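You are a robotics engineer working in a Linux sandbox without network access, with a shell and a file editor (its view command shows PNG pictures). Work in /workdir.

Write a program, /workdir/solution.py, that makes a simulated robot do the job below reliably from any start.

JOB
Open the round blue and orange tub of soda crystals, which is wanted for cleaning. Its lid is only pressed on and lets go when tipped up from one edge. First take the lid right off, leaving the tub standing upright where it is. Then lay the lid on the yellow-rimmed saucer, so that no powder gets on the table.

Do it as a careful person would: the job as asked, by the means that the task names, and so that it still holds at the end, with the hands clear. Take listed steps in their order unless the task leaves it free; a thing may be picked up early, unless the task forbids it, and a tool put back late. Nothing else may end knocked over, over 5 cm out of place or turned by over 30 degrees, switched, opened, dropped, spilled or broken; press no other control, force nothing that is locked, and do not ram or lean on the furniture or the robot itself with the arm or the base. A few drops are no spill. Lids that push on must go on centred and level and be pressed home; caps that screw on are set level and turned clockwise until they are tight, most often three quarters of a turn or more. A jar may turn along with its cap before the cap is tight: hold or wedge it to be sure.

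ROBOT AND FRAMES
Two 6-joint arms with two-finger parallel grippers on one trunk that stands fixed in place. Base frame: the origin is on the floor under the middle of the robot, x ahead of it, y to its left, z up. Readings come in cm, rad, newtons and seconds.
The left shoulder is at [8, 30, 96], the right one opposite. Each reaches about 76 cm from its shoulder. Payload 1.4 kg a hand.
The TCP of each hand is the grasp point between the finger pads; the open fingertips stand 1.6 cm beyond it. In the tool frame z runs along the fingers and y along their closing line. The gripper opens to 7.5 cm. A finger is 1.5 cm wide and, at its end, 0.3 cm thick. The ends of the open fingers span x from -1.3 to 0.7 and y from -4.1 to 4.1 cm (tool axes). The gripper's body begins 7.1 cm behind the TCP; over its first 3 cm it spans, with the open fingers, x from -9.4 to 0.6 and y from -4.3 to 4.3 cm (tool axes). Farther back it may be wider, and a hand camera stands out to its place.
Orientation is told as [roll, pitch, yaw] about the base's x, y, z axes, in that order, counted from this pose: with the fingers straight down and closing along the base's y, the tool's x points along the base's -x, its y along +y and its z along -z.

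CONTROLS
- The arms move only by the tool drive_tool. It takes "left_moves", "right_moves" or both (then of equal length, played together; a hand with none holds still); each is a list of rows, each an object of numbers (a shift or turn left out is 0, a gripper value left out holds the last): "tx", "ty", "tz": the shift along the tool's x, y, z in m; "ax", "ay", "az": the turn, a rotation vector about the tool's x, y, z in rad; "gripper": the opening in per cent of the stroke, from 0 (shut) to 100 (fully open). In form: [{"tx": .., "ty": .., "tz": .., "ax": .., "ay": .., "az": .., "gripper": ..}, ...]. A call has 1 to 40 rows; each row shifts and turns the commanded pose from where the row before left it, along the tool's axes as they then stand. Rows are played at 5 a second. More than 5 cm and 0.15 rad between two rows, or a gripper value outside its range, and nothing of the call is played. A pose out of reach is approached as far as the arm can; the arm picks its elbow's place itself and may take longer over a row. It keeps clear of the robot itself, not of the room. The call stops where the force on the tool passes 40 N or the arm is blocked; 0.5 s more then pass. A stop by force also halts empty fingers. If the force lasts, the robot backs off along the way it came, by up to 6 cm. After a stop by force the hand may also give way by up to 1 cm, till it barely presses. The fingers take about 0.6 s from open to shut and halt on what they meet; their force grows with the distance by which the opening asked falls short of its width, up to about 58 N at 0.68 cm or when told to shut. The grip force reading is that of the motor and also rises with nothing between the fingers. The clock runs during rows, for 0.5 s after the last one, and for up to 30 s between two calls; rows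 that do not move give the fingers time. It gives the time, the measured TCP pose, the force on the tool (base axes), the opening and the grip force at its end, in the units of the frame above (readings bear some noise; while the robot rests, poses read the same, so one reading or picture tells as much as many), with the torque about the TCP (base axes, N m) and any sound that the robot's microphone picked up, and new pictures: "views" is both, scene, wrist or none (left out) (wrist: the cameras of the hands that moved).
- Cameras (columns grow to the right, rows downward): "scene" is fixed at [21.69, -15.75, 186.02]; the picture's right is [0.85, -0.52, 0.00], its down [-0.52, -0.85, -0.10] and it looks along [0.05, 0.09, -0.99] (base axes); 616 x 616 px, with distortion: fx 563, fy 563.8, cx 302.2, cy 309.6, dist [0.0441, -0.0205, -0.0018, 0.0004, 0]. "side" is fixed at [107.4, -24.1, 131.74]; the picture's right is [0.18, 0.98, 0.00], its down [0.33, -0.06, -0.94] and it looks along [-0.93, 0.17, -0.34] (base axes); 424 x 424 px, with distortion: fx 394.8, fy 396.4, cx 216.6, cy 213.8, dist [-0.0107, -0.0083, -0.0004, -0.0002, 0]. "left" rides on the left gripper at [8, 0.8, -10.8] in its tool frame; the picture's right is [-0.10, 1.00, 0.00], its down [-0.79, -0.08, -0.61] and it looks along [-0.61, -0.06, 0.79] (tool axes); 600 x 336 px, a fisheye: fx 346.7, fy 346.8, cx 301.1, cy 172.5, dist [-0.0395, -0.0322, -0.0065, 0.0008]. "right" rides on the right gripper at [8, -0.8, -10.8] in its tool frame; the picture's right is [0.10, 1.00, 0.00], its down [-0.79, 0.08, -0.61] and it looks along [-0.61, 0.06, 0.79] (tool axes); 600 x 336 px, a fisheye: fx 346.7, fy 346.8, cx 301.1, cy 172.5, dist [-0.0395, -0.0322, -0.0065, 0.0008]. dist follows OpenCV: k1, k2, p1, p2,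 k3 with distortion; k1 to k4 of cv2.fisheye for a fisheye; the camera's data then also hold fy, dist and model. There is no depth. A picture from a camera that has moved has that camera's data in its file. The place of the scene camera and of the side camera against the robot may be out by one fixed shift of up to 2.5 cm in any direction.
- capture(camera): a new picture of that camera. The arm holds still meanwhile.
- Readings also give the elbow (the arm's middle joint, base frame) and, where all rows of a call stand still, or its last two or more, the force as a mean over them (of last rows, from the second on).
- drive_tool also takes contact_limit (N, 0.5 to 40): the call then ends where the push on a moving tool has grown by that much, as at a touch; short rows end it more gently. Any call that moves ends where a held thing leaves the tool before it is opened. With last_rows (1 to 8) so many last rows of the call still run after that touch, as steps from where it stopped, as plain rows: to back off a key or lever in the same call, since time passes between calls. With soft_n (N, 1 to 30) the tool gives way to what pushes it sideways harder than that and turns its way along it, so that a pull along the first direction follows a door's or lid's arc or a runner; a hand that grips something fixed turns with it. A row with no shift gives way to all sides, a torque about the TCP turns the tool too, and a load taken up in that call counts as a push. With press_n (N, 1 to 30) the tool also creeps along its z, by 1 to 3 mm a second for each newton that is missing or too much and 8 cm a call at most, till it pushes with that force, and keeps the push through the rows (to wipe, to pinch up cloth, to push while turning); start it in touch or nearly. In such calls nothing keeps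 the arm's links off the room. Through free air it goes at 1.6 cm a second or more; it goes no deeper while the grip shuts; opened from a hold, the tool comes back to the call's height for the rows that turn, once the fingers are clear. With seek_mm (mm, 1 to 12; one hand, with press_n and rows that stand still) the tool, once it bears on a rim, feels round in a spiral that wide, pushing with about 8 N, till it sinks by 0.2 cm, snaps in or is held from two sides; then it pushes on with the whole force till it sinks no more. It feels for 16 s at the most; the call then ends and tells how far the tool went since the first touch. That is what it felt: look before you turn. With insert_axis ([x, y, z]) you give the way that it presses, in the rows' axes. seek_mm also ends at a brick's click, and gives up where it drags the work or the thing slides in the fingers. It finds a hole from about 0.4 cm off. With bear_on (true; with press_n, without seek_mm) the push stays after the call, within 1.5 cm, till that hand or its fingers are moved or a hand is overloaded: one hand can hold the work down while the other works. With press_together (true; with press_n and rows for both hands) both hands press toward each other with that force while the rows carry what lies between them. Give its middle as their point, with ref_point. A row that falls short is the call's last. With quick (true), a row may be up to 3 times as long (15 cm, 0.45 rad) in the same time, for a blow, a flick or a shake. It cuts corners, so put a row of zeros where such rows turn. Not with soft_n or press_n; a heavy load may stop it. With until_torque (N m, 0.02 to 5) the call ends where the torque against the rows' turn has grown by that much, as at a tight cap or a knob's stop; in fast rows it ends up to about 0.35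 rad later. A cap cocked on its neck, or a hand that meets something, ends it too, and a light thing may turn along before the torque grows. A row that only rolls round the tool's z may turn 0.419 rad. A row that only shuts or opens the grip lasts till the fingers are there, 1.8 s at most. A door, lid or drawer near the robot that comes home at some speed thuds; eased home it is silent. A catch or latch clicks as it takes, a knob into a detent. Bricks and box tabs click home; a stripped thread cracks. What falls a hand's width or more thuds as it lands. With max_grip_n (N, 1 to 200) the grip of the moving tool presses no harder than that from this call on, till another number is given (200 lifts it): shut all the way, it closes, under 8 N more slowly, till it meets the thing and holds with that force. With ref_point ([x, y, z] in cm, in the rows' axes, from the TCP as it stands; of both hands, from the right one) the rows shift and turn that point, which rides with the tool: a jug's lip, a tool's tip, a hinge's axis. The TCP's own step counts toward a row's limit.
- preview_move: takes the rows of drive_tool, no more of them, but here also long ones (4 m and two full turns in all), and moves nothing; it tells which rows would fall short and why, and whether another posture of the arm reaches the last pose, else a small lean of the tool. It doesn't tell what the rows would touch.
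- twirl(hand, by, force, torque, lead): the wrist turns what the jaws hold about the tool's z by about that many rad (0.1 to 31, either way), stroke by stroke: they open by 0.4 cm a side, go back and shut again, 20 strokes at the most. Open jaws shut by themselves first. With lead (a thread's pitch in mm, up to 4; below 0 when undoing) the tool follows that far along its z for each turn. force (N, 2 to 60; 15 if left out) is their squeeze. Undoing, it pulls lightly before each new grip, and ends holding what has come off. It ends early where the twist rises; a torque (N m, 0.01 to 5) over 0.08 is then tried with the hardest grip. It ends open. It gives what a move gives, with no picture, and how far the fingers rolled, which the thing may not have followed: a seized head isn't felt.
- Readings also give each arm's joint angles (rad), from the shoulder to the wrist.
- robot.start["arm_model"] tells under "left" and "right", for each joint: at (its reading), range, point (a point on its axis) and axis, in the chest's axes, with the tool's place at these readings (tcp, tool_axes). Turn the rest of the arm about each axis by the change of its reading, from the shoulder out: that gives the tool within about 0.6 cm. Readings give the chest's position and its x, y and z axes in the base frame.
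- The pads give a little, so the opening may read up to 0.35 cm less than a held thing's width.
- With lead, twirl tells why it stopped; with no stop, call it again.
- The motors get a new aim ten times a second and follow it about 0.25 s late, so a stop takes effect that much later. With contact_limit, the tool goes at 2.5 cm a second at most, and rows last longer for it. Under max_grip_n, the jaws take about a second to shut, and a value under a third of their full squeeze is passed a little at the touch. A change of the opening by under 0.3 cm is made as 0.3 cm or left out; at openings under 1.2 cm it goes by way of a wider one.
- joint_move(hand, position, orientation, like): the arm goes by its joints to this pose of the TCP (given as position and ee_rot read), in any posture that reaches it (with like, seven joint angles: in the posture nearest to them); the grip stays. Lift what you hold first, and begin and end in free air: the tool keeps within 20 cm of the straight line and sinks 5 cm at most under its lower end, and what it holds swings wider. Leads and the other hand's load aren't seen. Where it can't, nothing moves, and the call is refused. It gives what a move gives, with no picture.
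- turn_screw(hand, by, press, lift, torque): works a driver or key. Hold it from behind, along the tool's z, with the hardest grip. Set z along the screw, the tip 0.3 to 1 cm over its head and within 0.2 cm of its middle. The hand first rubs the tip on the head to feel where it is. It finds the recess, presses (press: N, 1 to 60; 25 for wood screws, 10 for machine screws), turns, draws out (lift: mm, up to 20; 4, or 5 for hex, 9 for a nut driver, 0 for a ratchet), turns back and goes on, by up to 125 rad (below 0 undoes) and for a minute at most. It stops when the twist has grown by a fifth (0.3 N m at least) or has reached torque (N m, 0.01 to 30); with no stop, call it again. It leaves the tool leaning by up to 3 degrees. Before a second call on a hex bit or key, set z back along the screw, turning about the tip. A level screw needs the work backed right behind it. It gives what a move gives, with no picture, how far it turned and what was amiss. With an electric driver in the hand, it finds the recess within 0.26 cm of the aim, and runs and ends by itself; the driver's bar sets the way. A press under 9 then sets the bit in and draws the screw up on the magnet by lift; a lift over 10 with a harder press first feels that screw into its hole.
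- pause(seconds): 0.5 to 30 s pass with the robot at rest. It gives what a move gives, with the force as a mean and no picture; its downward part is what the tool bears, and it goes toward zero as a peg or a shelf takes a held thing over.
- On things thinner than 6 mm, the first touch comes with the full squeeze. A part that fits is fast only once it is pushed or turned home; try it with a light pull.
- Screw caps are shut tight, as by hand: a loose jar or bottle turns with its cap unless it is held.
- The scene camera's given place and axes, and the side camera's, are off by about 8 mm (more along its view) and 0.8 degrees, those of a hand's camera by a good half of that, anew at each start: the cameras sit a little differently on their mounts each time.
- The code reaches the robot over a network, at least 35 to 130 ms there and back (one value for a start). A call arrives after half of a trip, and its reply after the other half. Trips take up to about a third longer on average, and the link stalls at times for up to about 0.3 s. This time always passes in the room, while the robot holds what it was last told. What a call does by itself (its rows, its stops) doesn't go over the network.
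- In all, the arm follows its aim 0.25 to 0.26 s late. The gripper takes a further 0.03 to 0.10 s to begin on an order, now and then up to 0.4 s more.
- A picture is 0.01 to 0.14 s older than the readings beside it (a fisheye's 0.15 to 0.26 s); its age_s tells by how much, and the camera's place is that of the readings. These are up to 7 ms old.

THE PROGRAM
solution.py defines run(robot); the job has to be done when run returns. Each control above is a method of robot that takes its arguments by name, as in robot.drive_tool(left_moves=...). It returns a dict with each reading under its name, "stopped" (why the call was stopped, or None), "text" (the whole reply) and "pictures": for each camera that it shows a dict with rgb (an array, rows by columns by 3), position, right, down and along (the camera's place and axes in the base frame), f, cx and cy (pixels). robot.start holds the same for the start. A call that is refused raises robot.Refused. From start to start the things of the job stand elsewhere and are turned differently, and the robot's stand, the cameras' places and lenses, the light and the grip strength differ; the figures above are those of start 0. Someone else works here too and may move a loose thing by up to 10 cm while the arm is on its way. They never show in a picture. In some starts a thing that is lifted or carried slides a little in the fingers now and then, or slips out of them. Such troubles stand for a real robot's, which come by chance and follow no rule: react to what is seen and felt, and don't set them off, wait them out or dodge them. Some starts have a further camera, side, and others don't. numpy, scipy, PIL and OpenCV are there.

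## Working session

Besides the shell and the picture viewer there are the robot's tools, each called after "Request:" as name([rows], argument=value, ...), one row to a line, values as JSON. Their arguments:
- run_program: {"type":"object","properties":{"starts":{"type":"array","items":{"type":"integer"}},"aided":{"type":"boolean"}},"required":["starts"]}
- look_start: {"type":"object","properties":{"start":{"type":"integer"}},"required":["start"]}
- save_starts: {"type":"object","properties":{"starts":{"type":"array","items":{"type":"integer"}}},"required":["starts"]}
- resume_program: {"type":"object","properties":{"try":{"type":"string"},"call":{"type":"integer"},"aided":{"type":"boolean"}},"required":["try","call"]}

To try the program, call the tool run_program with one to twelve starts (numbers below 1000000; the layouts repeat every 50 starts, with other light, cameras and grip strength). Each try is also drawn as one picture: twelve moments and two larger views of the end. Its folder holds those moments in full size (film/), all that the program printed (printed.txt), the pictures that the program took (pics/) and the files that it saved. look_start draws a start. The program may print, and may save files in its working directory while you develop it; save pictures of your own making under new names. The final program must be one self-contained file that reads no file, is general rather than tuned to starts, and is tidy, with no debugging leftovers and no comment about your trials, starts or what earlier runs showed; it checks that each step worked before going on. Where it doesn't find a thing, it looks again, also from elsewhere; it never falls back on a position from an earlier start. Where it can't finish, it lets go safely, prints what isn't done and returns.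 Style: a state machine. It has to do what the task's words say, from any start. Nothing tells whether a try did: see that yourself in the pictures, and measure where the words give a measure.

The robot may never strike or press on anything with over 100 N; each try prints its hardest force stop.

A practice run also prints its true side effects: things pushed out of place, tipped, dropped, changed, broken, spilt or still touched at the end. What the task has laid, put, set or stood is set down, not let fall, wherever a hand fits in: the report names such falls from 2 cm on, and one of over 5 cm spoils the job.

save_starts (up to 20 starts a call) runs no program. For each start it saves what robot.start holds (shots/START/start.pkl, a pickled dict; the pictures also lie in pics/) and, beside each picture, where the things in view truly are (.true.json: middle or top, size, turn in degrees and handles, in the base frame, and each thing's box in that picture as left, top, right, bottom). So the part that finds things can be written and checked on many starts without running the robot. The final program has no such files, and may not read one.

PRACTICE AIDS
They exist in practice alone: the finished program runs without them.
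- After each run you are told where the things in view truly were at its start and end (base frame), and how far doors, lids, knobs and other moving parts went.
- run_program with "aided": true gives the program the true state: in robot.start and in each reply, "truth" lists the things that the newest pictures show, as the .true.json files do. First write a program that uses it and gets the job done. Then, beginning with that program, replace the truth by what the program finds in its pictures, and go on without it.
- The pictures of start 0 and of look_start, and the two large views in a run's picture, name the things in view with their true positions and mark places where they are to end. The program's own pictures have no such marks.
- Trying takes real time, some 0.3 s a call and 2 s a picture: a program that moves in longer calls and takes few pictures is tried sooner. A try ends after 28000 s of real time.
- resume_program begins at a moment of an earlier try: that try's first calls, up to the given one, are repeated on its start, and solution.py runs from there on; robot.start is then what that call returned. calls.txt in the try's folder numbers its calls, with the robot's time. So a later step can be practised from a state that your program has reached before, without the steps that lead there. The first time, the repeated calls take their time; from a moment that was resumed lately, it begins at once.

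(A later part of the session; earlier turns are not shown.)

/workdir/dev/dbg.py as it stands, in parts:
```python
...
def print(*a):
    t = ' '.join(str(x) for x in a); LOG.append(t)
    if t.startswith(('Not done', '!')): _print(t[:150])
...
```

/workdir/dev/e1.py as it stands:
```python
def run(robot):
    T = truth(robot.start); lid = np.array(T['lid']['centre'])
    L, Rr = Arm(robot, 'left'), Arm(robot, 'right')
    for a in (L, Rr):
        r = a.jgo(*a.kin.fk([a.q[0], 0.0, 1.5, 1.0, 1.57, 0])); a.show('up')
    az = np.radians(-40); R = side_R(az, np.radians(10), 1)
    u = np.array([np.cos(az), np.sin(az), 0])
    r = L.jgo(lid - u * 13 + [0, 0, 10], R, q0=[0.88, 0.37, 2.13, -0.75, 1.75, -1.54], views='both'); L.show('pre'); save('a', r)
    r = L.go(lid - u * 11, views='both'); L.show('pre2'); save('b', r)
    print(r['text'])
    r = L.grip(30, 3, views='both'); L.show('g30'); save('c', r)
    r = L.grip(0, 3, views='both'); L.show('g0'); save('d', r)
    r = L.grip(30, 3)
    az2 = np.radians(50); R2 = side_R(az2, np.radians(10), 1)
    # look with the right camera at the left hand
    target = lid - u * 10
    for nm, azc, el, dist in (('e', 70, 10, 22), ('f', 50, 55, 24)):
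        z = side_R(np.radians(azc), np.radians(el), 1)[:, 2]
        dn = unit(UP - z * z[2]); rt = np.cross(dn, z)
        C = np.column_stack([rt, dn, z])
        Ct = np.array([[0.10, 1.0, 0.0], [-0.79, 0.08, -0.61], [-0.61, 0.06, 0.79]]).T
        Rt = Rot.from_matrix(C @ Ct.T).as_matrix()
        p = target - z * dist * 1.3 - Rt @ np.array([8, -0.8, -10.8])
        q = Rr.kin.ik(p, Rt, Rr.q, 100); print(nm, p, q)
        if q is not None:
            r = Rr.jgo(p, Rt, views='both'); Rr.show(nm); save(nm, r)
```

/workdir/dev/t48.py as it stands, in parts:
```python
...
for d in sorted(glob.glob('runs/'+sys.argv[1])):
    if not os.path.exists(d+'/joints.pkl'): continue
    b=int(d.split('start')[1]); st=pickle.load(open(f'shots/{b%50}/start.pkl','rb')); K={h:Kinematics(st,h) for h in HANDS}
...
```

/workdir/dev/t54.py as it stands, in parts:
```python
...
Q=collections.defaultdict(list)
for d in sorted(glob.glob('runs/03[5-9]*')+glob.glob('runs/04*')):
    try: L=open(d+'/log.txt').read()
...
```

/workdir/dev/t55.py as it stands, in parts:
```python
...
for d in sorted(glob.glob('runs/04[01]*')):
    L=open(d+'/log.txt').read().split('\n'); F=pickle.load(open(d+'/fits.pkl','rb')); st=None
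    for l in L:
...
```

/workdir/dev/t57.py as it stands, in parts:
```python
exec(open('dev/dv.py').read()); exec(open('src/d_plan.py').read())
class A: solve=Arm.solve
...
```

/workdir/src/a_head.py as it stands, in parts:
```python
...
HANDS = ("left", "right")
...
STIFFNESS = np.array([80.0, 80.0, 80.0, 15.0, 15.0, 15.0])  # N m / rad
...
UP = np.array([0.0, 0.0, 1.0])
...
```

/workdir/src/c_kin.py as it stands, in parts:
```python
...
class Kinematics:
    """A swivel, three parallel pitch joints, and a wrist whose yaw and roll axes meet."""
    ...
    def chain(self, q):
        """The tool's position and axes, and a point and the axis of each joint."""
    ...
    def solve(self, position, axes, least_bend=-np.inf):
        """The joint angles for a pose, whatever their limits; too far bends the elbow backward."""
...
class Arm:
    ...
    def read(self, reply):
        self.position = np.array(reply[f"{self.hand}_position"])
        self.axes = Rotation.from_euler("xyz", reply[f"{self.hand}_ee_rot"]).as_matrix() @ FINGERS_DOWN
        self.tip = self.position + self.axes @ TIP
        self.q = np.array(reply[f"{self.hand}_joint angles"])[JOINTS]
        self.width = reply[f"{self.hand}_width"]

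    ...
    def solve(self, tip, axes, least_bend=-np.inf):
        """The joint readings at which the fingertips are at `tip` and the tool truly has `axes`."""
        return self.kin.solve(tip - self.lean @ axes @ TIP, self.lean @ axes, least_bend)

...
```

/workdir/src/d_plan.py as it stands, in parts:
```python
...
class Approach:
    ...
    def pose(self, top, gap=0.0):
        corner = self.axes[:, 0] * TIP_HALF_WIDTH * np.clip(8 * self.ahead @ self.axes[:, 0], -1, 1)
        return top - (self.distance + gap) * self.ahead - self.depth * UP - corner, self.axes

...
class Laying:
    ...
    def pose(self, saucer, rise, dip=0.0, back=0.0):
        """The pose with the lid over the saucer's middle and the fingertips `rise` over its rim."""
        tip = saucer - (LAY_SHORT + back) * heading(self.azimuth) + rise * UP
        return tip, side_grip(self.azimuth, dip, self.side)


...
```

```bash
cd /workdir
cat > dev/t58.py <<'EOF'
exec(open('dev/dv.py').read())
import re
R=[]
for d in sorted(glob.glob('runs/03[7-9]*')+glob.glob('runs/04*')):
    try: J=pickle.load(open(d+'/joints.pkl','rb')); L=open(d+'/log.txt').read().split('\n')
    except Exception as e: continue
    s=pickle.load(open(f"shots/{int(d.split('start')[1])%50}/start.pkl",'rb')); K={h:Kinematics(s,h) for h in HANDS}
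    st={}; cur=None; stops={}
    for l in L:
        if re.fullmatch('[a-z_]+',l): cur=l
        m=re.match(r'  #(\d+) (t|STOP)',l)
        if m: st[int(m[1])]=cur
        if m and 'blocked' in l: stops[int(m[1])]='left' if 'left hand' in l else 'right'
    for j in J:
        if st.get(j['n']) not in('clamp','pry'): continue
        k=K[j['hand']]; stop=stops.get(j['n'])==j['hand']
        if j['n'] in stops and not stop: continue
        aim=j['path'][-1] if len(j['path']) else j['aim0']; q=j['q0'] if stop else j['q']
        def ff(q):
            p,_,pts,ax=k.chain(q); lv=np.cross(ax,p-pts); lag=k.pose(aim)[0]-p; C=lv.T@(lv/STIFFNESS[:,None])/100
            return np.linalg.norm(lag),np.linalg.norm(np.linalg.solve(C,lag)),np.linalg.eigvalsh(C)[0]
        lag,F,c=ff(q); p,a=k.pose(q); F2=ff(k.solve(p-1.2*UP,a,0.05))[1]
        R.append((F,lag,c,F2,stop,d[5:].replace('_start','_'),j['n'],j['hand'][0],st[j['n']],len(j['path']),q[2]-k.stretched))
for r in sorted(R,reverse=True):
    if r[4] or r[0]>27 or r[1]>10.3: print(f"{'STOP' if r[4] else '    '} F{r[0]:5.1f} F(-1.2){r[3]:5.1f} lag{r[1]:5.1f} cmin{r[2]:.4f} bend{r[10]:.2f}",*r[5:10])
EOF
python3 dev/t58.py
```

```text
     F155.1 F(-1.2)191.7 lag  7.0 cmin0.0036 bend0.06 041_53 194 l pry 1
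     F 63.0 F(-1.2) 96.5 lag  6.9 cmin0.0068 bend0.06 041_53 190 l pry 0
     F 62.6 F(-1.2) 74.0 lag  6.3 cmin0.0065 bend0.27 042_153 42 l pry 1
     F 58.9 F(-1.2) 71.6 lag  5.8 cmin0.0062 bend0.26 042_103 38 l pry 1
     F 58.7 F(-1.2) 68.0 lag  6.6 cmin0.0063 bend0.22 041_53 100 l pry 1
     F 50.5 F(-1.2) 63.4 lag  6.5 cmin0.0063 bend0.28 042_53 36 l pry 1
     F 48.8 F(-1.2) 63.7 lag  4.1 cmin0.0067 bend0.22 041_53 31 l pry 1
     F 44.3 F(-1.2) 70.2 lag  2.7 cmin0.0065 bend0.09 041_53 166 l pry 0
     F 44.1 F(-1.2) 59.2 lag  6.7 cmin0.0065 bend0.06 041_53 192 l pry 0
     F 41.2 F(-1.2) 59.9 lag  6.5 cmin0.0079 bend0.21 041_53 96 l pry 0
STOP F 39.4 F(-1.2) 37.5 lag  9.2 cmin0.0134 bend0.23 040_2 84 l pry 1
     F 37.4 F(-1.2) 51.5 lag  6.5 cmin0.0091 bend0.32 042_3 102 l pry 0
     F 37.3 F(-1.2) 53.3 lag  6.2 cmin0.0095 bend0.39 042_3 75 l pry 1
     F 37.0 F(-1.2) 55.3 lag  6.5 cmin0.0082 bend0.22 041_53 98 l pry 0
     F 36.6 F(-1.2) 49.3 lag  5.7 cmin0.0084 bend0.26 042_153 36 l pry 1
     F 36.6 F(-1.2) 55.3 lag  5.5 cmin0.0083 bend0.25 042_103 34 l pry 0
STOP F 36.5 F(-1.2) 30.4 lag  7.1 cmin0.0087 bend0.41 040_2 119 l pry 0
     F 36.5 F(-1.2) 30.4 lag  7.1 cmin0.0087 bend0.41 040_2 117 l pry 1
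     F 36.3 F(-1.2) 50.3 lag  6.6 cmin0.0093 bend0.32 042_3 100 l pry 1
STOP F 36.1 F(-1.2) 27.7 lag  6.2 cmin0.0076 bend0.33 040_2 153 l pry 0
     F 36.1 F(-1.2) 27.7 lag  6.2 cmin0.0076 bend0.33 040_2 151 l pry 1
     F 35.7 F(-1.2) 54.6 lag  5.7 cmin0.0083 bend0.26 042_103 36 l pry 0
STOP F 35.2 F(-1.2) 32.4 lag  9.0 cmin0.0144 bend0.32 042_2 118 l pry 0
     F 35.2 F(-1.2) 32.4 lag  9.0 cmin0.0144 bend0.32 042_2 116 l pry 1
     F 35.1 F(-1.2) 36.2 lag  8.9 cmin0.0162 bend0.26 042_153 83 l pry 0
     F 35.0 F(-1.2) 50.6 lag  5.9 cmin0.0068 bend0.28 037_3 24 l pry 0
     F 35.0 F(-1.2) 48.3 lag  6.9 cmin0.0100 bend0.43 042_103 90 l pry 1
     F 35.0 F(-1.2) 56.9 lag  2.5 cmin0.0065 bend0.11 041_53 162 l pry 1
     F 34.8 F(-1.2) 54.4 lag  5.2 cmin0.0086 bend0.25 041_53 66 l pry 1
     F 34.5 F(-1.2) 47.3 lag  7.0 cmin0.0102 bend0.42 042_103 92 l pry 0
     F 34.3 F(-1.2) 53.1 lag  4.9 cmin0.0090 bend0.22 041_53 29 l pry 0
     F 33.4 F(-1.2) 34.9 lag  8.9 cmin0.0165 bend0.26 042_153 81 l pry 1
     F 33.3 F(-1.2) 49.4 lag  6.1 cmin0.0103 bend0.38 042_3 77 l pry 0
     F 33.1 F(-1.2) 50.6 lag  6.4 cmin0.0079 bend0.24 041_53 94 l pry 1
     F 33.0 F(-1.2) 51.0 lag  5.5 cmin0.0079 bend0.27 042_103 32 l pry 1
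STOP F 32.8 F(-1.2) 31.4 lag  7.8 cmin0.0130 bend0.27 040_2 53 l pry 1
     F 32.8 F(-1.2) 46.8 lag  5.6 cmin0.0084 bend0.28 042_153 38 l pry 0
     F 32.7 F(-1.2) 50.7 lag  4.8 cmin0.0090 bend0.22 041_53 27 l pry 0
     F 32.6 F(-1.2) 46.6 lag  5.7 cmin0.0083 bend0.28 042_153 40 l pry 0
     F 32.3 F(-1.2) 50.0 lag  4.8 cmin0.0097 bend0.20 041_53 25 l pry 1
     F 32.0 F(-1.2) 26.6 lag  5.7 cmin0.0114 bend0.25 041_52 55 l pry 0
     F 30.9 F(-1.2) 49.6 lag  5.2 cmin0.0084 bend0.26 041_53 70 l pry 0
     F 30.8 F(-1.2) 26.6 lag  1.3 cmin0.0114 bend0.47 041_53 78 l clamp 1
     F 30.4 F(-1.2) 42.0 lag  4.1 cmin0.0068 bend0.26 041_53 72 l pry 1
     F 30.2 F(-1.2) 32.5 lag  8.4 cmin0.0259 bend0.44 040_21 29 l pry 0
     F 30.0 F(-1.2) 43.8 lag  5.7 cmin0.0078 bend0.31 041_3 44 l pry 1
     F 29.9 F(-1.2) 48.3 lag  5.0 cmin0.0083 bend0.26 041_53 68 l pry 0
     F 29.9 F(-1.2) 24.8 lag  8.4 cmin0.0146 bend0.32 042_2 115 l clamp 1
     F 29.8 F(-1.2) 32.1 lag  8.3 cmin0.0261 bend0.44 040_21 27 l pry 1
     F 29.6 F(-1.2) 31.7 lag  8.5 cmin0.0162 bend0.29 042_153 85 l pry 1
     F 29.4 F(-1.2) 45.6 lag  6.2 cmin0.0107 bend0.39 042_3 79 l pry 0
     F 28.4 F(-1.2) 28.5 lag  8.6 cmin0.0171 bend0.26 042_153 80 l clamp 1
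     F 28.0 F(-1.2) 51.6 lag  4.8 cmin0.0070 bend0.21 041_53 132 l pry 1
STOP F 27.9 F(-1.2) 27.0 lag  8.1 cmin0.0152 bend0.41 042_2 82 l pry 1
     F 27.6 F(-1.2) 29.4 lag  7.7 cmin0.0260 bend0.44 040_21 31 l pry 1
     F 27.6 F(-1.2) 46.7 lag  2.6 cmin0.0075 bend0.08 041_53 164 l pry 0
     F 27.5 F(-1.2) 43.1 lag  5.8 cmin0.0088 bend0.31 041_3 48 l pry 0
     F 27.3 F(-1.2) 37.6 lag  6.9 cmin0.0105 bend0.43 042_103 89 l clamp 1
     F 27.3 F(-1.2) 35.7 lag  6.1 cmin0.0102 bend0.30 042_3 99 l clamp 1
     F 27.0 F(-1.2) 39.4 lag  6.6 cmin0.0106 bend0.44 042_103 94 l pry 1
     F 26.3 F(-1.2) 29.6 lag 11.5 cmin0.0452 bend1.90 038_4 75 l pry 1
     F 25.1 F(-1.2) 27.8 lag 11.2 cmin0.0448 bend1.90 038_4 77 l pry 0
STOP F 23.8 F(-1.2) 21.0 lag  7.0 cmin0.0128 bend0.38 042_2 29 l pry 0
     F 23.0 F(-1.2) 26.6 lag 10.5 cmin0.0451 bend1.92 038_4 54 l pry 0
STOP F 22.5 F(-1.2) 20.6 lag  7.2 cmin0.0131 bend0.37 041_52 23 l pry 1
     F 22.2 F(-1.2) 23.8 lag 10.3 cmin0.0676 bend1.83 039_74 80 l pry 1
     F 22.0 F(-1.2) 25.4 lag 10.4 cmin0.0452 bend1.92 038_4 52 l pry 0
     F 20.8 F(-1.2) 23.7 lag 10.3 cmin0.0456 bend1.92 038_4 50 l pry 1
STOP F 18.8 F(-1.2) 15.9 lag  5.6 cmin0.0127 bend0.34 042_102 25 l pry 0
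STOP F 18.6 F(-1.2) 14.6 lag  6.5 cmin0.0129 bend0.37 037_2 25 l pry 0
STOP F 18.1 F(-1.2) 15.6 lag  7.0 cmin0.0137 bend0.38 040_2 25 l pry 0
     F 17.1 F(-1.2) 17.9 lag 10.4 cmin0.0479 bend1.57 038_5 59 l pry 0
     F 16.9 F(-1.2) 17.9 lag 10.4 cmin0.0480 bend1.57 038_5 57 l pry 1
     F 15.7 F(-1.2) 16.6 lag 10.4 cmin0.0451 bend1.52 041_8 83 l pry 1
```

```bash
cd /workdir && cat mk.sh && wc -l src/*.py && cat src/a_head.py && cat src/c_kin.py
```

```text
#!/bin/sh
# mk.sh [extra files]: build solution.py; no extras = the final form
cd /workdir && cat src/a_head.py src/b_vis.py src/c_kin.py src/d_plan.py src/e_job.py "$@" > solution.py && python3 -m py_compile solution.py && wc -l solution.py
  118 src/a_head.py
  357 src/b_vis.py
  254 src/c_kin.py
  242 src/d_plan.py
  387 src/e_job.py
 1358 total
"""Open the tub of soda crystals and lay its lid on the saucer.

The tub is wider than a gripper opens, and a hand on the lid only holds the lid shut. So
both hands clamp the tub's wall between their fingertips, and one of them opens its jaws
under the lid's skirt: the lower finger stays on the wall while the upper one tips the lid
up. One hand then pinches the rim of the loose lid, carries it over and lays it down.

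Lengths are in cm, angles in rad, forces in N.
"""
from collections import namedtuple
from contextlib import suppress
from dataclasses import dataclass

import cv2
import numpy as np
from scipy.ndimage import map_coordinates
from scipy.optimize import least_squares
from scipy.spatial.transform import Rotation

# The things. Heights on the tub count from the top of its lid.
LID_RADIUS, LID_HEIGHT = 5.9, 0.88
RING_INNER, RING_OUTER, RING_DEPTH = 4.3, 4.95, 0.14  # the blue ring printed on the lid
TUB_HEIGHT, TUB_TOP_RADIUS, TUB_FOOT_RADIUS = 11.1, 5.53, 4.99
LABEL_TOP, LABEL_BOTTOM = 1.47, 10.77
SAUCER_RADIUS, SAUCER_HEIGHT = 7.0, 1.9

# The robot.
HANDS = ("left", "right")
JOINTS = [0, 1, 3, 4, 5, 6]
STIFFNESS = np.array([80.0, 80.0, 80.0, 15.0, 15.0, 15.0])  # N m / rad
FRICTION_LAG = np.array([4, 11, 7, 7, 6, 4]) / 1000  # how far a moving joint trails its aim
LAG_LIMIT, FORCE_LIMIT = 10.5, 27.0  # from here on the robot takes an arm for blocked
LEAST_BEND = 0.15  # an elbow that is straighter than this does not follow its aim
STROKE = 7.5
TIP = np.array([-0.15, 0.0, 1.55])  # middle of the fingers' ends, tool axes
TIP_HALF_WIDTH = 0.6
# A finger's outline in the hand camera's view, tool axes, y counted from its pad.
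FINGER = np.array([[0.6, 2.24, -5.0], [0.6, 1.55, -3.3], [0.6, 0.76, -1.5], [0.6, 0.26, 1.1],
                   [0.47, 0.15, 1.53], [0.47, 0.0, 1.53], [-0.79, 0.0, 1.3], [-2.55, 0.0, -1.0],
                   [-3.78, 0.0, -3.0]])
# Balls (tool axes, radius) that stand for the fingertips, the camera, the motor and the body.
HULL = np.array([[*TIP, 1], [8, 0, -10.8, 2.4], [-4.4, 0, -13, 3], [-4.4, 0, -18, 3]]
                + [[x, y, z, 0.3] for x in (0.4, -9.2) for y in (-4, 4) for z in (-7.3, -10)])
# The outline of a lid that is pinched by its rim, tool axes.
HELD_LID = np.array([[6.3 * np.sin(t), y, 4.5 + 6.3 * np.cos(t)]
                     for t in np.linspace(0, 2 * np.pi, 24) for y in (-0.9, 0.9)])
FINGERS_DOWN = np.diag([-1.0, 1.0, -1.0])
UP = np.array([0.0, 0.0, 1.0])

NEAR, FAR = 2.5, 8.0  # how far from its guessed place a hand's camera looks for a thing
SURVEY_HEIGHT = 95.0  # about the height at which the fixed cameras look for things
MOST_SETBACKS = 8


class Setback(Exception):
    """A step did not work out."""


# ---------------------------------------------------------------- geometry

def unit(v):
    v = np.asarray(v, float)
    return v / np.linalg.norm(v, axis=-1, keepdims=True)


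def turn(vector):
    return cv2.Rodrigues(np.asarray(vector, float))[0]


def turn_vector(matrix):
    return Rotation.from_matrix(matrix).as_rotvec()


def heading(azimuth):
    return np.array([np.cos(azimuth), np.sin(azimuth), 0.0])


def azimuth_of(v):
    return np.arctan2(v[1], v[0])


def level(v):
    return v * [1, 1, 0]


def flat_distance(a, b):
    return float(np.hypot(a[0] - b[0], a[1] - b[1]))


def lattice(xs, ys, zs):
    return np.stack(np.meshgrid(xs, ys, zs), -1).reshape(-1, 3)


def spokes(normal, count):
    """Unit vectors all round the given normal."""
    a = unit(np.cross([0.0, 1.0, 0.0], normal))
    t = np.linspace(0, 2 * np.pi, count, endpoint=False)
    return np.outer(np.cos(t), a) + np.outer(np.sin(t), np.cross(normal, a))


def side_grip(azimuth, dip, side):
    """Tool axes with the fingers one above the other, dipping below the horizontal."""
    z = heading(azimuth) * np.cos(dip) - UP * np.sin(dip)
    y = side * unit(UP - z * z[2])
    return np.column_stack([np.cross(y, z), y, z])


def level_grip(azimuth, dip):
    """Tool axes with the fingers side by side, dipping below the horizontal."""
    z, y = heading(azimuth) * np.cos(dip) - UP * np.sin(dip), heading(azimuth + np.pi / 2)
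    return np.column_stack([np.cross(y, z), y, z])


def wall_radius(depth):
    """The tub's radius this far under the top of its lid."""
    return np.interp(depth, [0.4, TUB_HEIGHT], [TUB_TOP_RADIUS, TUB_FOOT_RADIUS])




# ---------------------------------------------------------------- the arms

class Kinematics:
    """A swivel, three parallel pitch joints, and a wrist whose yaw and roll axes meet."""

    STRAIGHT = np.array([0, 0, np.pi / 2, 0, np.pi / 2, 0])

    def __init__(self, start, hand):
        model, chest = start["arm_model"][hand], np.array(start["chest axes"])
        self.at = np.array(model["at"])[JOINTS]
        self.low, self.high = np.array(model["range"])[JOINTS].T
        self.axis = unit(np.array(model["axis"])[JOINTS] @ chest)
        self.point = start["chest position"] + np.array(model["point"])[JOINTS] @ chest
        self.tcp = start["chest position"] + np.array(model["tcp"]) @ chest
        self.tool = Rotation.from_matrix((np.array(model["tool_axes"]) @ chest).T).as_matrix()

        position, self.straight, points, axes = self.chain(self.STRAIGHT)
        wrist = points[4] + axes[4] * (axes[4] @ (points[5] - points[4]))
        self.wrist = self.straight.T @ (wrist - position)
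        self.signs = np.sign([axes[0, 2], axes[1, 1], axes[2, 1], axes[3, 1], axes[4, 2], axes[5, 0]])
        self.links = np.diff(np.vstack([points[:4], wrist]), axis=0) @ [1j, 0, 1]
        self.stretched = np.pi / 2 - np.angle(self.links[2] / self.links[1])

    def chain(self, q):
        """The tool's position and axes, and a point and the axis of each joint."""
        rotation, shift, points, axes = np.eye(3), np.zeros(3), [], []
        for point, axis, angle in zip(self.point, self.axis, q - self.at):
            points.append(rotation @ point + shift)
            axes.append(rotation @ axis)
            rotation = rotation @ turn(axis * angle)
            shift = points[-1] - rotation @ point
        return rotation @ self.tcp + shift, rotation @ self.tool, np.array(points), np.array(axes)

    def pose(self, q):
        return self.chain(q)[:2]

    def solve(self, position, axes, least_bend=-np.inf):
        """The joint angles for a pose, whatever their limits; too far bends the elbow backward."""
        reach = position + axes @ self.wrist - self.point[0]
        swivel = azimuth_of(reach)
        pitch, yaw, roll = Rotation.from_matrix(
            turn(-swivel * UP) @ axes @ self.straight.T).as_euler("YZX")
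        foot, upper, fore, hand = self.links
        goal = reach[2] + 1j * np.hypot(*reach[:2]) - foot - hand * np.exp(1j * pitch)
        cosine = (abs(goal) ** 2 - abs(upper) ** 2 - abs(fore) ** 2) / (2 * abs(upper * fore))
        bend = np.arccos(max(cosine, -1)) if cosine < 1 else -np.arccosh(cosine)
        elbow = max(bend, least_bend) - np.angle(fore / upper)
        shoulder = np.angle(goal / (upper + fore * np.exp(1j * elbow)))
        angles = [swivel, shoulder, elbow, pitch - shoulder - elbow, yaw, roll]
        return self.STRAIGHT + self.signs * angles

    def margin(self, q):
        """How far the joints are from their limits, a stretched elbow and a locked wrist."""
        bend = q[2] - self.stretched
        return min(*(q - self.low), *(self.high - q), bend * abs(bend) - 0.03, np.sin(q[4]) - 0.2)

    def reaches(self, q, room):
        return np.all(q > self.low + room) and np.all(q < self.high - room) and q[2] > self.stretched

    def give(self, q, force, point=TIP):
        """By how much the soft joints must be aimed beyond q to push so at a point of the tool."""
        position, tool, points, axes = self.chain(q)
        return np.cross(axes, position + tool @ point - points) @ force / 100 / STIFFNESS

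    def strain(self, q, aim):
        """How hard the arm is held off its aim; at 1 the robot would take it for blocked."""
        position, _, points, axes = self.chain(q)
        levers, lag = np.cross(axes, position - points), self.pose(aim)[0] - position
        force = 100 * np.linalg.solve(levers.T @ (levers / STIFFNESS[:, None]), lag)
        return max(np.linalg.norm(lag) / LAG_LIMIT, np.sqrt(np.linalg.norm(force) / FORCE_LIMIT))

    def balls(self, q):
        """Centres and radii of balls that stand for the hand and the forearm."""
        position, tool, points, _ = self.chain(q)
        forearm = np.linspace(points[3], points[2], 4)
        return np.vstack([position + HULL[:, :3] @ tool.T, forearm]), np.r_[HULL[:, 3], [3.3] * 4]

    def lowest(self, q):
        centres, radii = self.balls(q)
        return (centres[:, 2] - radii).min()


class Arm:
    """One arm: its readings, its aim, and what its camera has told about its errors."""

    def __init__(self, robot, hand):
        self.robot, self.hand = robot, hand
        self.kin = Kinematics(robot.start, hand)
        self.read(robot.start)
        self.aim = self.q
        self.home = np.array([self.q[0], -0.12, 1.52, 1.35, np.pi / 2, 0.0])  # raised and drawn back
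        self.holds_lid = False
        self.offset = np.zeros(3)  # a thing's place in the readings, against that in the layout
        self.lean = np.eye(3)  # turns true directions into those of the readings
        self.mount = np.zeros(3)  # the camera's true place against its given one, tool axes
        self.finger_views = []
        self.calibrate(Picture(robot.start["pictures"][hand]))

    def read(self, reply):
        self.position = np.array(reply[f"{self.hand}_position"])
        self.axes = Rotation.from_euler("xyz", reply[f"{self.hand}_ee_rot"]).as_matrix() @ FINGERS_DOWN
        self.tip = self.position + self.axes @ TIP
        self.q = np.array(reply[f"{self.hand}_joint angles"])[JOINTS]
        self.width = reply[f"{self.hand}_width"]

    def calibrate(self, picture):
        """Place the camera on its mount by where it sees the open fingers."""
        self.finger_views.append((picture, self.position, self.axes, self.width))
        self.mount = np.zeros(3)
        for step, count in ((0.08, 19), (0.025, 4)):
            line = np.arange(-count, count + 1) * step
            shifts = self.mount + lattice(line, line, line[1::2]) @ picture.axes @ self.axes
            self.mount = shifts[sum(finger_match(*v, shifts) for v in self.finger_views).argmax()]

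    def picture(self):
        data = self.robot.capture(camera=self.hand)["pictures"][self.hand]
        if self.width > STROKE - 0.5 and len(self.finger_views) < 2:
            self.calibrate(Picture(data))
        picture = Picture(data)
        picture.position += self.axes @ self.mount
        finger = np.vstack([FINGER, [[0.8, 2.4, -7], [-9, 0, -7]]]) + [0, self.width / 2, 0]
        body = np.array([[x, y, z] for x in (1.5, -9) for y in (-6, 6) for z in (-6.6, -9)])
        parts = [finger, finger * [1, -1, 1], body] + [HELD_LID] * self.holds_lid
        for part in parts:
            picture.hide(self.position + part @ self.axes.T)
        return picture

    def feels_lid(self):
        return 0.5 < self.width < 1.4

    def locate(self, picture, outline, guess, span):
        """Where a level thing is in the arm's readings, or None; also learns how these lean."""
        fit = search(picture, outline, self.apparent(guess), self.lean @ UP, span)
        if fit is None:
            return None
        self.lean = turn(np.cross(UP, fit.normal))
        return self.actual(fit.top)

    def apparent(self, point):
        return self.tip + self.lean @ (point - self.tip)

    def actual(self, point):
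        return self.tip + self.lean.T @ (point - self.tip)

    def solve(self, tip, axes, least_bend=-np.inf):
        """The joint readings at which the fingertips are at `tip` and the tool truly has `axes`."""
        return self.kin.solve(tip - self.lean @ axes @ TIP, self.lean @ axes, least_bend)

    def angles(self, tip, axes):
        """The same for a pose that has to be in reach."""
        q = self.solve(tip, axes)
        if not self.kin.reaches(q, -0.05):
            raise Setback(f"the {self.hand} arm does not reach")
        return q

    def straight(self, tip, axes):
        """Aims that take the fingertips along a line, leading each joint by its friction."""
        here = self.lean.T @ self.axes
        swing = turn_vector(axes @ here.T)
        parts = np.linspace(0, 1, int(np.linalg.norm(tip - self.tip) / 2) + 2)
        poses = [(self.tip + f * (tip - self.tip), turn(f * swing) @ here) for f in parts]
        line = np.array([self.solve(*pose, LEAST_BEND) for pose in poses])
        steps, lead = np.diff(line, axis=0), self.aim - self.q
        ways = np.clip(steps / 0.002, -1, 1)
        leads = ways * np.clip(np.sign(steps) * lead, FRICTION_LAG, 2 * FRICTION_LAG)
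        return list(line[1:] + self.q - line[0] + leads)

    def shifted(self, shift):
        """The aim for moving the hand a little while it keeps pushing as it does."""
        here, there = (self.kin.solve(self.position + s, self.axes, LEAST_BEND) for s in (0, shift))
        return self.aim + there - here

    def overhead(self, goal, floor):
        """Aims that lead to `goal` with the whole hand above `floor` on the way."""
        path, start = [self.aim], self.kin.pose(self.aim)
        for rise in np.arange(1.5, floor - self.kin.lowest(self.aim) + 1.5, 1.5):
            q = self.kin.solve(start[0] + rise * UP, start[1])
            if not self.kin.reaches(q, 0.03):
                break
            path.append(q)
        for q in np.linspace(path[-1], goal, 14)[:-1]:
            while self.kin.lowest(q) < floor and q[1] > self.kin.low[1] + 0.1:
                q[1] -= 0.01
            path.append(q)
        return path + [goal]

    def course(self, path, pace):
        """A path cut fine, and how many rows it takes to get to each of its points."""
        path = np.clip([self.aim, *path], self.kin.low + 0.01, self.kin.high - 0.01)
        fine = np.vstack([self.aim, *(np.linspace(a, b, 4)[1:] for a, b in zip(path, path[1:]))])
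        poses = [self.kin.pose(q) for q in fine]
        steps = [max(np.linalg.norm(b[0] - a[0]) / pace,
                     np.linalg.norm(turn_vector(b[1] @ a[1].T)) / 0.11, 1e-6)
                 for a, b in zip(poses, poses[1:])]
        return fine, np.r_[0, np.cumsum(steps)]

    def rows(self, aims, width):
        poses, rows = [self.kin.pose(q) for q in (self.aim, *aims)], []
        for (a, axes), (b, then) in zip(poses, poses[1:]):
            step = np.r_[axes.T @ (b - a) / 100, turn_vector(axes.T @ then)]
            rows.append(dict(zip(("tx", "ty", "tz", "ax", "ay", "az"), step.tolist())))
            if width is not None:
                rows[-1]["gripper"] = float(np.clip(100 * width / STROKE, 0, 100))
        return rows


class Arms:
    """Both arms, driven alone or together along paths of joint angles."""

    def __init__(self, robot):
        self.robot = robot
        self.both = [Arm(robot, hand) for hand in HANDS]

    def drive(self, paths, widths=None, pace=3.5, rest=1, **options):
        courses = {arm: arm.course(path, pace) for arm, path in paths.items()}
        count = max(int(np.ceil(rows[-1])) for _, rows in courses.values())
        parts = np.r_[np.linspace(0, 1, max(count, 1) + 1)[1:], [1] * rest]
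        for chunk in np.array_split(parts, (len(parts) + 39) // 40):
            moves = {}
            for arm, (fine, rows) in courses.items():
                aims = np.column_stack([np.interp(chunk * rows[-1], rows, joint) for joint in fine.T])
                moves[f"{arm.hand}_moves"] = arm.rows(aims, (widths or {}).get(arm))
                arm.aim = aims[-1]
            reply = self.robot.drive_tool(**moves, **options)
            for arm in self.both:
                arm.read(reply)
                if reply["stopped"]:
                    arm.aim = arm.q
            if reply["stopped"]:
                raise Setback(reply["stopped"])

    def reset(self, arm):
        """Set the robot's commanded pose to the arm's aim; a stop leaves the two apart."""
        position, axes = arm.kin.pose(arm.aim)
        orientation = Rotation.from_matrix(axes @ FINGERS_DOWN).as_euler("xyz")
        try:
            arm.read(self.robot.joint_move(hand=arm.hand, position=position.tolist(),
                                           orientation=orientation.tolist(),
                                           like=np.insert(arm.aim, 2, 0).tolist()))
        except self.robot.Refused as refusal:
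            print(f"The {arm.hand} arm's aim stays uncertain: {refusal}")

    def settle(self, poses, tolerance=0.25, **options):
        """Bring the fingertips to their poses, making up for sag and friction."""
        for _ in range(4):
            paths = {arm: arm.straight(tip, axes) for arm, (tip, axes) in poses.items()
                     if np.linalg.norm((arm.tip - tip) * [0.6, 0.6, 1]) > tolerance}
            if paths:
                self.drive(paths, **options)

    def grip(self, arm, width, **options):
        self.drive({arm: []}, {arm: width}, **options)
```

```bash
cd /workdir && cat src/d_plan.py
```

```text
# ---------------------------------------------------------------- planning

# The squeeze asked for, the strain allowed, the prying arm's upward push, its jaws' stroke,
# and the bend that its elbow should have.
Attempt = namedtuple("Attempt", "squeeze strain lift stroke bend")
ATTEMPTS = (Attempt(15.0, 0.85, 3.0, 2.0, 0.2),
            Attempt(21.0, 0.95, 4.0, 2.3, 0.45),
            Attempt(27.0, 1.05, 5.0, 2.6, 0.45))
EASE = 3.0  # how far a tub may be slid, once, toward an arm that is too stretched to pry
PRY_DEPTH, PRY_WIDTH, PRY_LEAN = 2.7, 1.3, np.radians(6.5)
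BRACE_DEPTH, BRACE_DOWNWARD, LOOK_DIP = 3.4, 0.3, np.radians(48)
PINCH_DEPTH, PINCH_WIDTH, OVERHANG, GRIP = 0.4, 3.0, 2.8, 30
DRAW_RISE = 3.6  # enough for the far edge of a lid that sags in the pinch to clear the tub's rim
CARRY_RISE = 7.0
LAY_SHORT = 2.0  # how far before the saucer's middle the fingertips set the lid down
LAY_LEAD = 0.5  # how far beyond that middle the lid then is; it slides back when let go
LAY_DIP, LEAVE_DIP = np.radians([14, 38])
LEAVE_WIDTH = 3.5
LEAVE_PATH = ((1.8, -0.1), (2.4, 4.2))  # how far up and back the opened hand goes from the lid
STANDOFF = 2.6
CLUTTER_HEIGHT = 5.0  # small things may stand about unseen


@dataclass
class Layout:
    """The top of the tub's lid and the middle of the saucer's rim."""
    tub: np.ndarray
    saucer: np.ndarray
    seating: Seating

    def crowding(self, centres, radii):
        """How near these balls come to the table, the things and the trunk; inf if they touch."""
        heights = centres[:, 2] - (self.tub[2] - TUB_HEIGHT)
        rooms = [heights, np.maximum(centres[:, 0] - 15, centres[:, 2] - 103)]
        for middle, radius, height in ((self.tub, LID_RADIUS, TUB_HEIGHT),
                                       (self.saucer, SAUCER_RADIUS + 2, SAUCER_HEIGHT)):
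            outside = np.linalg.norm(level(centres - middle), axis=1) - radius
            rooms.append(np.maximum(outside, heights - height))
        room = (np.array(rooms) - radii).min()
        beyond = level(centres - self.tub) @ (self.saucer - self.tub) < 0
        stoop = (CLUTTER_HEIGHT - heights + radii)[beyond].max(initial=0)
        return np.inf if room < 0.5 else 0.4 * max(3.0 - room, 0) ** 2 + stoop


def read_layout(picture, earlier):
    """The layout that a fixed camera shows, or None."""
    discs = find_discs(picture, SURVEY_HEIGHT)[:2]
    if len(discs) < 2:
        return None
    lid, saucer = sorted(discs, key=lambda disc: -disc.band)
    tub = lid.placed(LID_RADIUS)
    if earlier:
        if abs(tub[2] - earlier.tub[2]) > TUB_HEIGHT / 2:
            return None
        tub = lid.at_height(earlier.tub[2])
    return Layout(tub, saucer.at_height(tub[2] - TUB_HEIGHT + SAUCER_HEIGHT), Seating())


@dataclass
class Approach:
    """How a hand meets the tub's wall."""
    arm: Arm
    ahead: np.ndarray  # the way it comes
    push: np.ndarray  # its force for each newton of squeeze
    axes: np.ndarray
    depth: float  # under the top of the lid
    width: float

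    @property
    def distance(self):
        """How far before the tub's axis the fingertips touch."""
        aside = self.width / 2 * np.cross(UP, self.ahead) @ self.axes[:, 1]
        return np.sqrt(wall_radius(self.depth) ** 2 - aside ** 2)

    def pose(self, top, gap=0.0):
        corner = self.axes[:, 0] * TIP_HALF_WIDTH * np.clip(8 * self.ahead @ self.axes[:, 0], -1, 1)
        return top - (self.distance + gap) * self.ahead - self.depth * UP - corner, self.axes

    def slack(self, top):
        """How far the fingertips are below their height."""
        return self.pose(top)[0][2] - self.arm.tip[2]

    def bend(self, top):
        """How far the elbow is from stretched when the fingertips touch."""
        return self.arm.solve(*self.pose(top))[2] - self.arm.kin.stretched

    def is_at(self, top):
        """Whether the fingertips are at the tub rather than on their way to it."""
        return abs(self.slack(top)) < 4 and flat_distance(self.arm.tip, self.pose(top)[0]) < 5

    def lookout(self, top, scale):
        """A pose above the things from which the hand's camera has the tub in view."""
        x, y, z = self.axes.T
        if abs(y[2]) > 0.5:
            place, axes = 9.5 * UP - 10.5 * unit(level(z)) + 2 * unit(level(x)), self.axes
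        else:
            place, axes = 7.5 * UP - 11.7 * self.ahead, level_grip(azimuth_of(z), LOOK_DIP)
        easier = np.sign(np.cross(z, top - self.arm.kin.point[0])[2]) * UP
        for swing in np.arange(0, 0.5, 0.08):
            pose = top + scale * turn(swing * easier) @ place, turn(swing * easier) @ axes
            if self.arm.kin.margin(self.arm.solve(*pose)) > 0.15:
                break
        return pose

    def give(self, q):
        """The joints' give for each newton of squeeze, whose level part aims at the tub's axis."""
        kin, axis = self.arm.kin, TIP + self.distance * self.ahead @ self.axes
        return kin.give(q, level(self.push), axis) + kin.give(q, self.push[2] * UP)

    def hardship(self, layout):
        top = layout.tub
        return hardship(self.arm, layout, [self.pose(top), self.pose(top, STANDOFF + 0.5)], self.give)


def hardship(arm, layout, poses, give=None):
    """How badly the poses suit an arm, the first being that of its work."""
    kin, cost = arm.kin, 0.0
    for index, (tip, axes) in enumerate(poses):
        q = arm.solve(tip + arm.offset, axes)
        margin = kin.margin(q)
        if margin < -0.5:
            return np.inf
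        if index == 0:
            centres, radii = kin.balls(q)
            centres = tip + (centres[1:] - centres[0]) @ arm.lean
            cost += layout.crowding(centres, radii[1:])
        if index == 0 and give:
            squeeze = 18.0
            loaded = q + squeeze * give(q)
            margin = min(margin, kin.margin(loaded) + 0.1)
            cost += 0.03 * max(22 - squeeze / max(kin.strain(q, loaded), 0.1), 0) ** 2
        cost += 20 * max(0.3 - margin, 0) ** 2 + 60 * max(0.03 - margin, 0)
    return cost


def awkwardness(slant):
    return slant ** 2 + 8 * max(abs(slant) - 0.53, 0)


def pry_ways(arm, azimuth):
    """Approaches, with their drawbacks, in which only the pad of the lower finger meets the wall."""
    inward = heading(azimuth)
    for slant in np.radians([0, 10, -10, 20, -20, 30, -30, 36, -36]):
        for sway in np.radians([0, 8, 16] if slant else [0]):
            y = unit(UP - inward * np.tan(PRY_LEAN) + np.cross(UP, inward) * np.tan(sway) * np.sign(slant))
            z = heading(azimuth + slant)
            z = unit(z - UP * (z @ y) / y[2])
            for side in (1, -1):
                axes = np.column_stack([np.cross(side * y, z), side * y, z])
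                yield awkwardness(slant) + 2 * sway, Approach(arm, inward, inward, axes, PRY_DEPTH, PRY_WIDTH)


def brace_ways(arm, azimuth):
    """Approaches, with their drawbacks, in which the wall lies between the wide open fingertips."""
    push = heading(azimuth) - BRACE_DOWNWARD * UP
    for slant in np.radians([0, 10, -10, 20, -20, 30, -30, 38, -38]):
        for dip in np.radians([36, 28]):
            axes = level_grip(azimuth + slant, dip)
            yield awkwardness(slant), Approach(arm, heading(azimuth + slant), push, axes, BRACE_DEPTH, STROKE)


def pinch_ways(arm, side, lid):
    """Approaches, with their drawbacks, to where the lid stands out from the wall."""
    for azimuth in np.radians(np.arange(-150, 151, 7.5)):
        ahead, axes = heading(azimuth), side_grip(azimuth, 0.04, side)
        depth = PINCH_DEPTH - LID_RADIUS * lid.slope @ ahead
        drawback = np.hypot(*lid.shift[:2]) - lid.overhang(ahead) + 30 * max(-lid.overhang(ahead), 0)
        yield drawback, Approach(arm, ahead, np.zeros(3), axes, depth, PINCH_WIDTH)


def dislike(way, failed):
    """The drawback of an approach for being like those that have failed."""
    return sum(1.5 for f in failed if (f.arm, f.width) == (way.arm, way.width) and f.ahead @ way.ahead > 0.97)


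def best_way(ways, layout, failed, bound=np.inf):
    best = np.inf, None
    for cost, way in ways:
        cost += dislike(way, failed)
        if cost < min(best[0], bound):
            cost += way.hardship(layout)
            if cost < best[0]:
                best = cost, way
    return best


def plan_clamp(arms, layout, failed):
    """The prying and the bracing hand's approaches, from opposite sides of the tub."""
    best = np.inf, None
    for azimuth in np.radians(np.arange(-155, -24, 7.5)):
        sides = list(zip(arms, (azimuth, azimuth + np.pi)))
        for prying, bracing in (sides, sides[::-1]):
            cost, brace = best_way(brace_ways(*bracing), layout, failed, best[0])
            if cost < best[0]:
                extra, pry = best_way(pry_ways(*prying), layout, failed, best[0] - cost)
                if cost + extra < best[0]:
                    best = cost + extra, (pry, brace)
    if best[1] is None:
        raise Setback("the hands cannot get at the tub from two sides")
    return best[1]


@dataclass
class Laying:
    """How a hand that holds the lid by its rim comes at the saucer."""
    azimuth: float
    side: float

    def pose(self, saucer, rise, dip=0.0, back=0.0):
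        """The pose with the lid over the saucer's middle and the fingertips `rise` over its rim."""
        tip = saucer - (LAY_SHORT + back) * heading(self.azimuth) + rise * UP
        return tip, side_grip(self.azimuth, dip, self.side)


def plan_lay(arm, layout, side):
    best, saucer = (np.inf, None), layout.saucer
    for azimuth in np.radians(np.arange(-120, 121, 10)):
        lay = Laying(azimuth, side)
        coming = [lay.pose(saucer, 3.0, LAY_DIP), lay.pose(saucer, 6.0), lay.pose(saucer, 16.0)]
        leaving = [lay.pose(saucer, rise, LEAVE_DIP, back) for rise, back in LEAVE_PATH[::-1]]
        cost = hardship(arm, layout, coming) + hardship(arm, layout, leaving)
        facing = heading(azimuth) @ unit(saucer - layout.tub)
        cost += max(facing, 0) * max(34 - flat_distance(saucer, layout.tub), 0) / 8
        if cost < best[0]:
            best = cost, lay
    return best


def plan_pinch(arms, layout, failed):
    """The approach of the hand that is to take the lid by its rim and carry it."""
    best = np.inf, None
    for arm in arms:
        for side in (1, -1):
            laying, _ = plan_lay(arm, layout, side)
            cost, pinch = best_way(pinch_ways(arm, side, layout.seating), layout, failed, best[0] - laying if laying < np.inf else 0)
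            if laying + cost < best[0]:
                best = laying + cost, (pinch,)
    if best[1] is None:
        raise Setback("no hand can take the lid to the saucer")
    return best[1]
```

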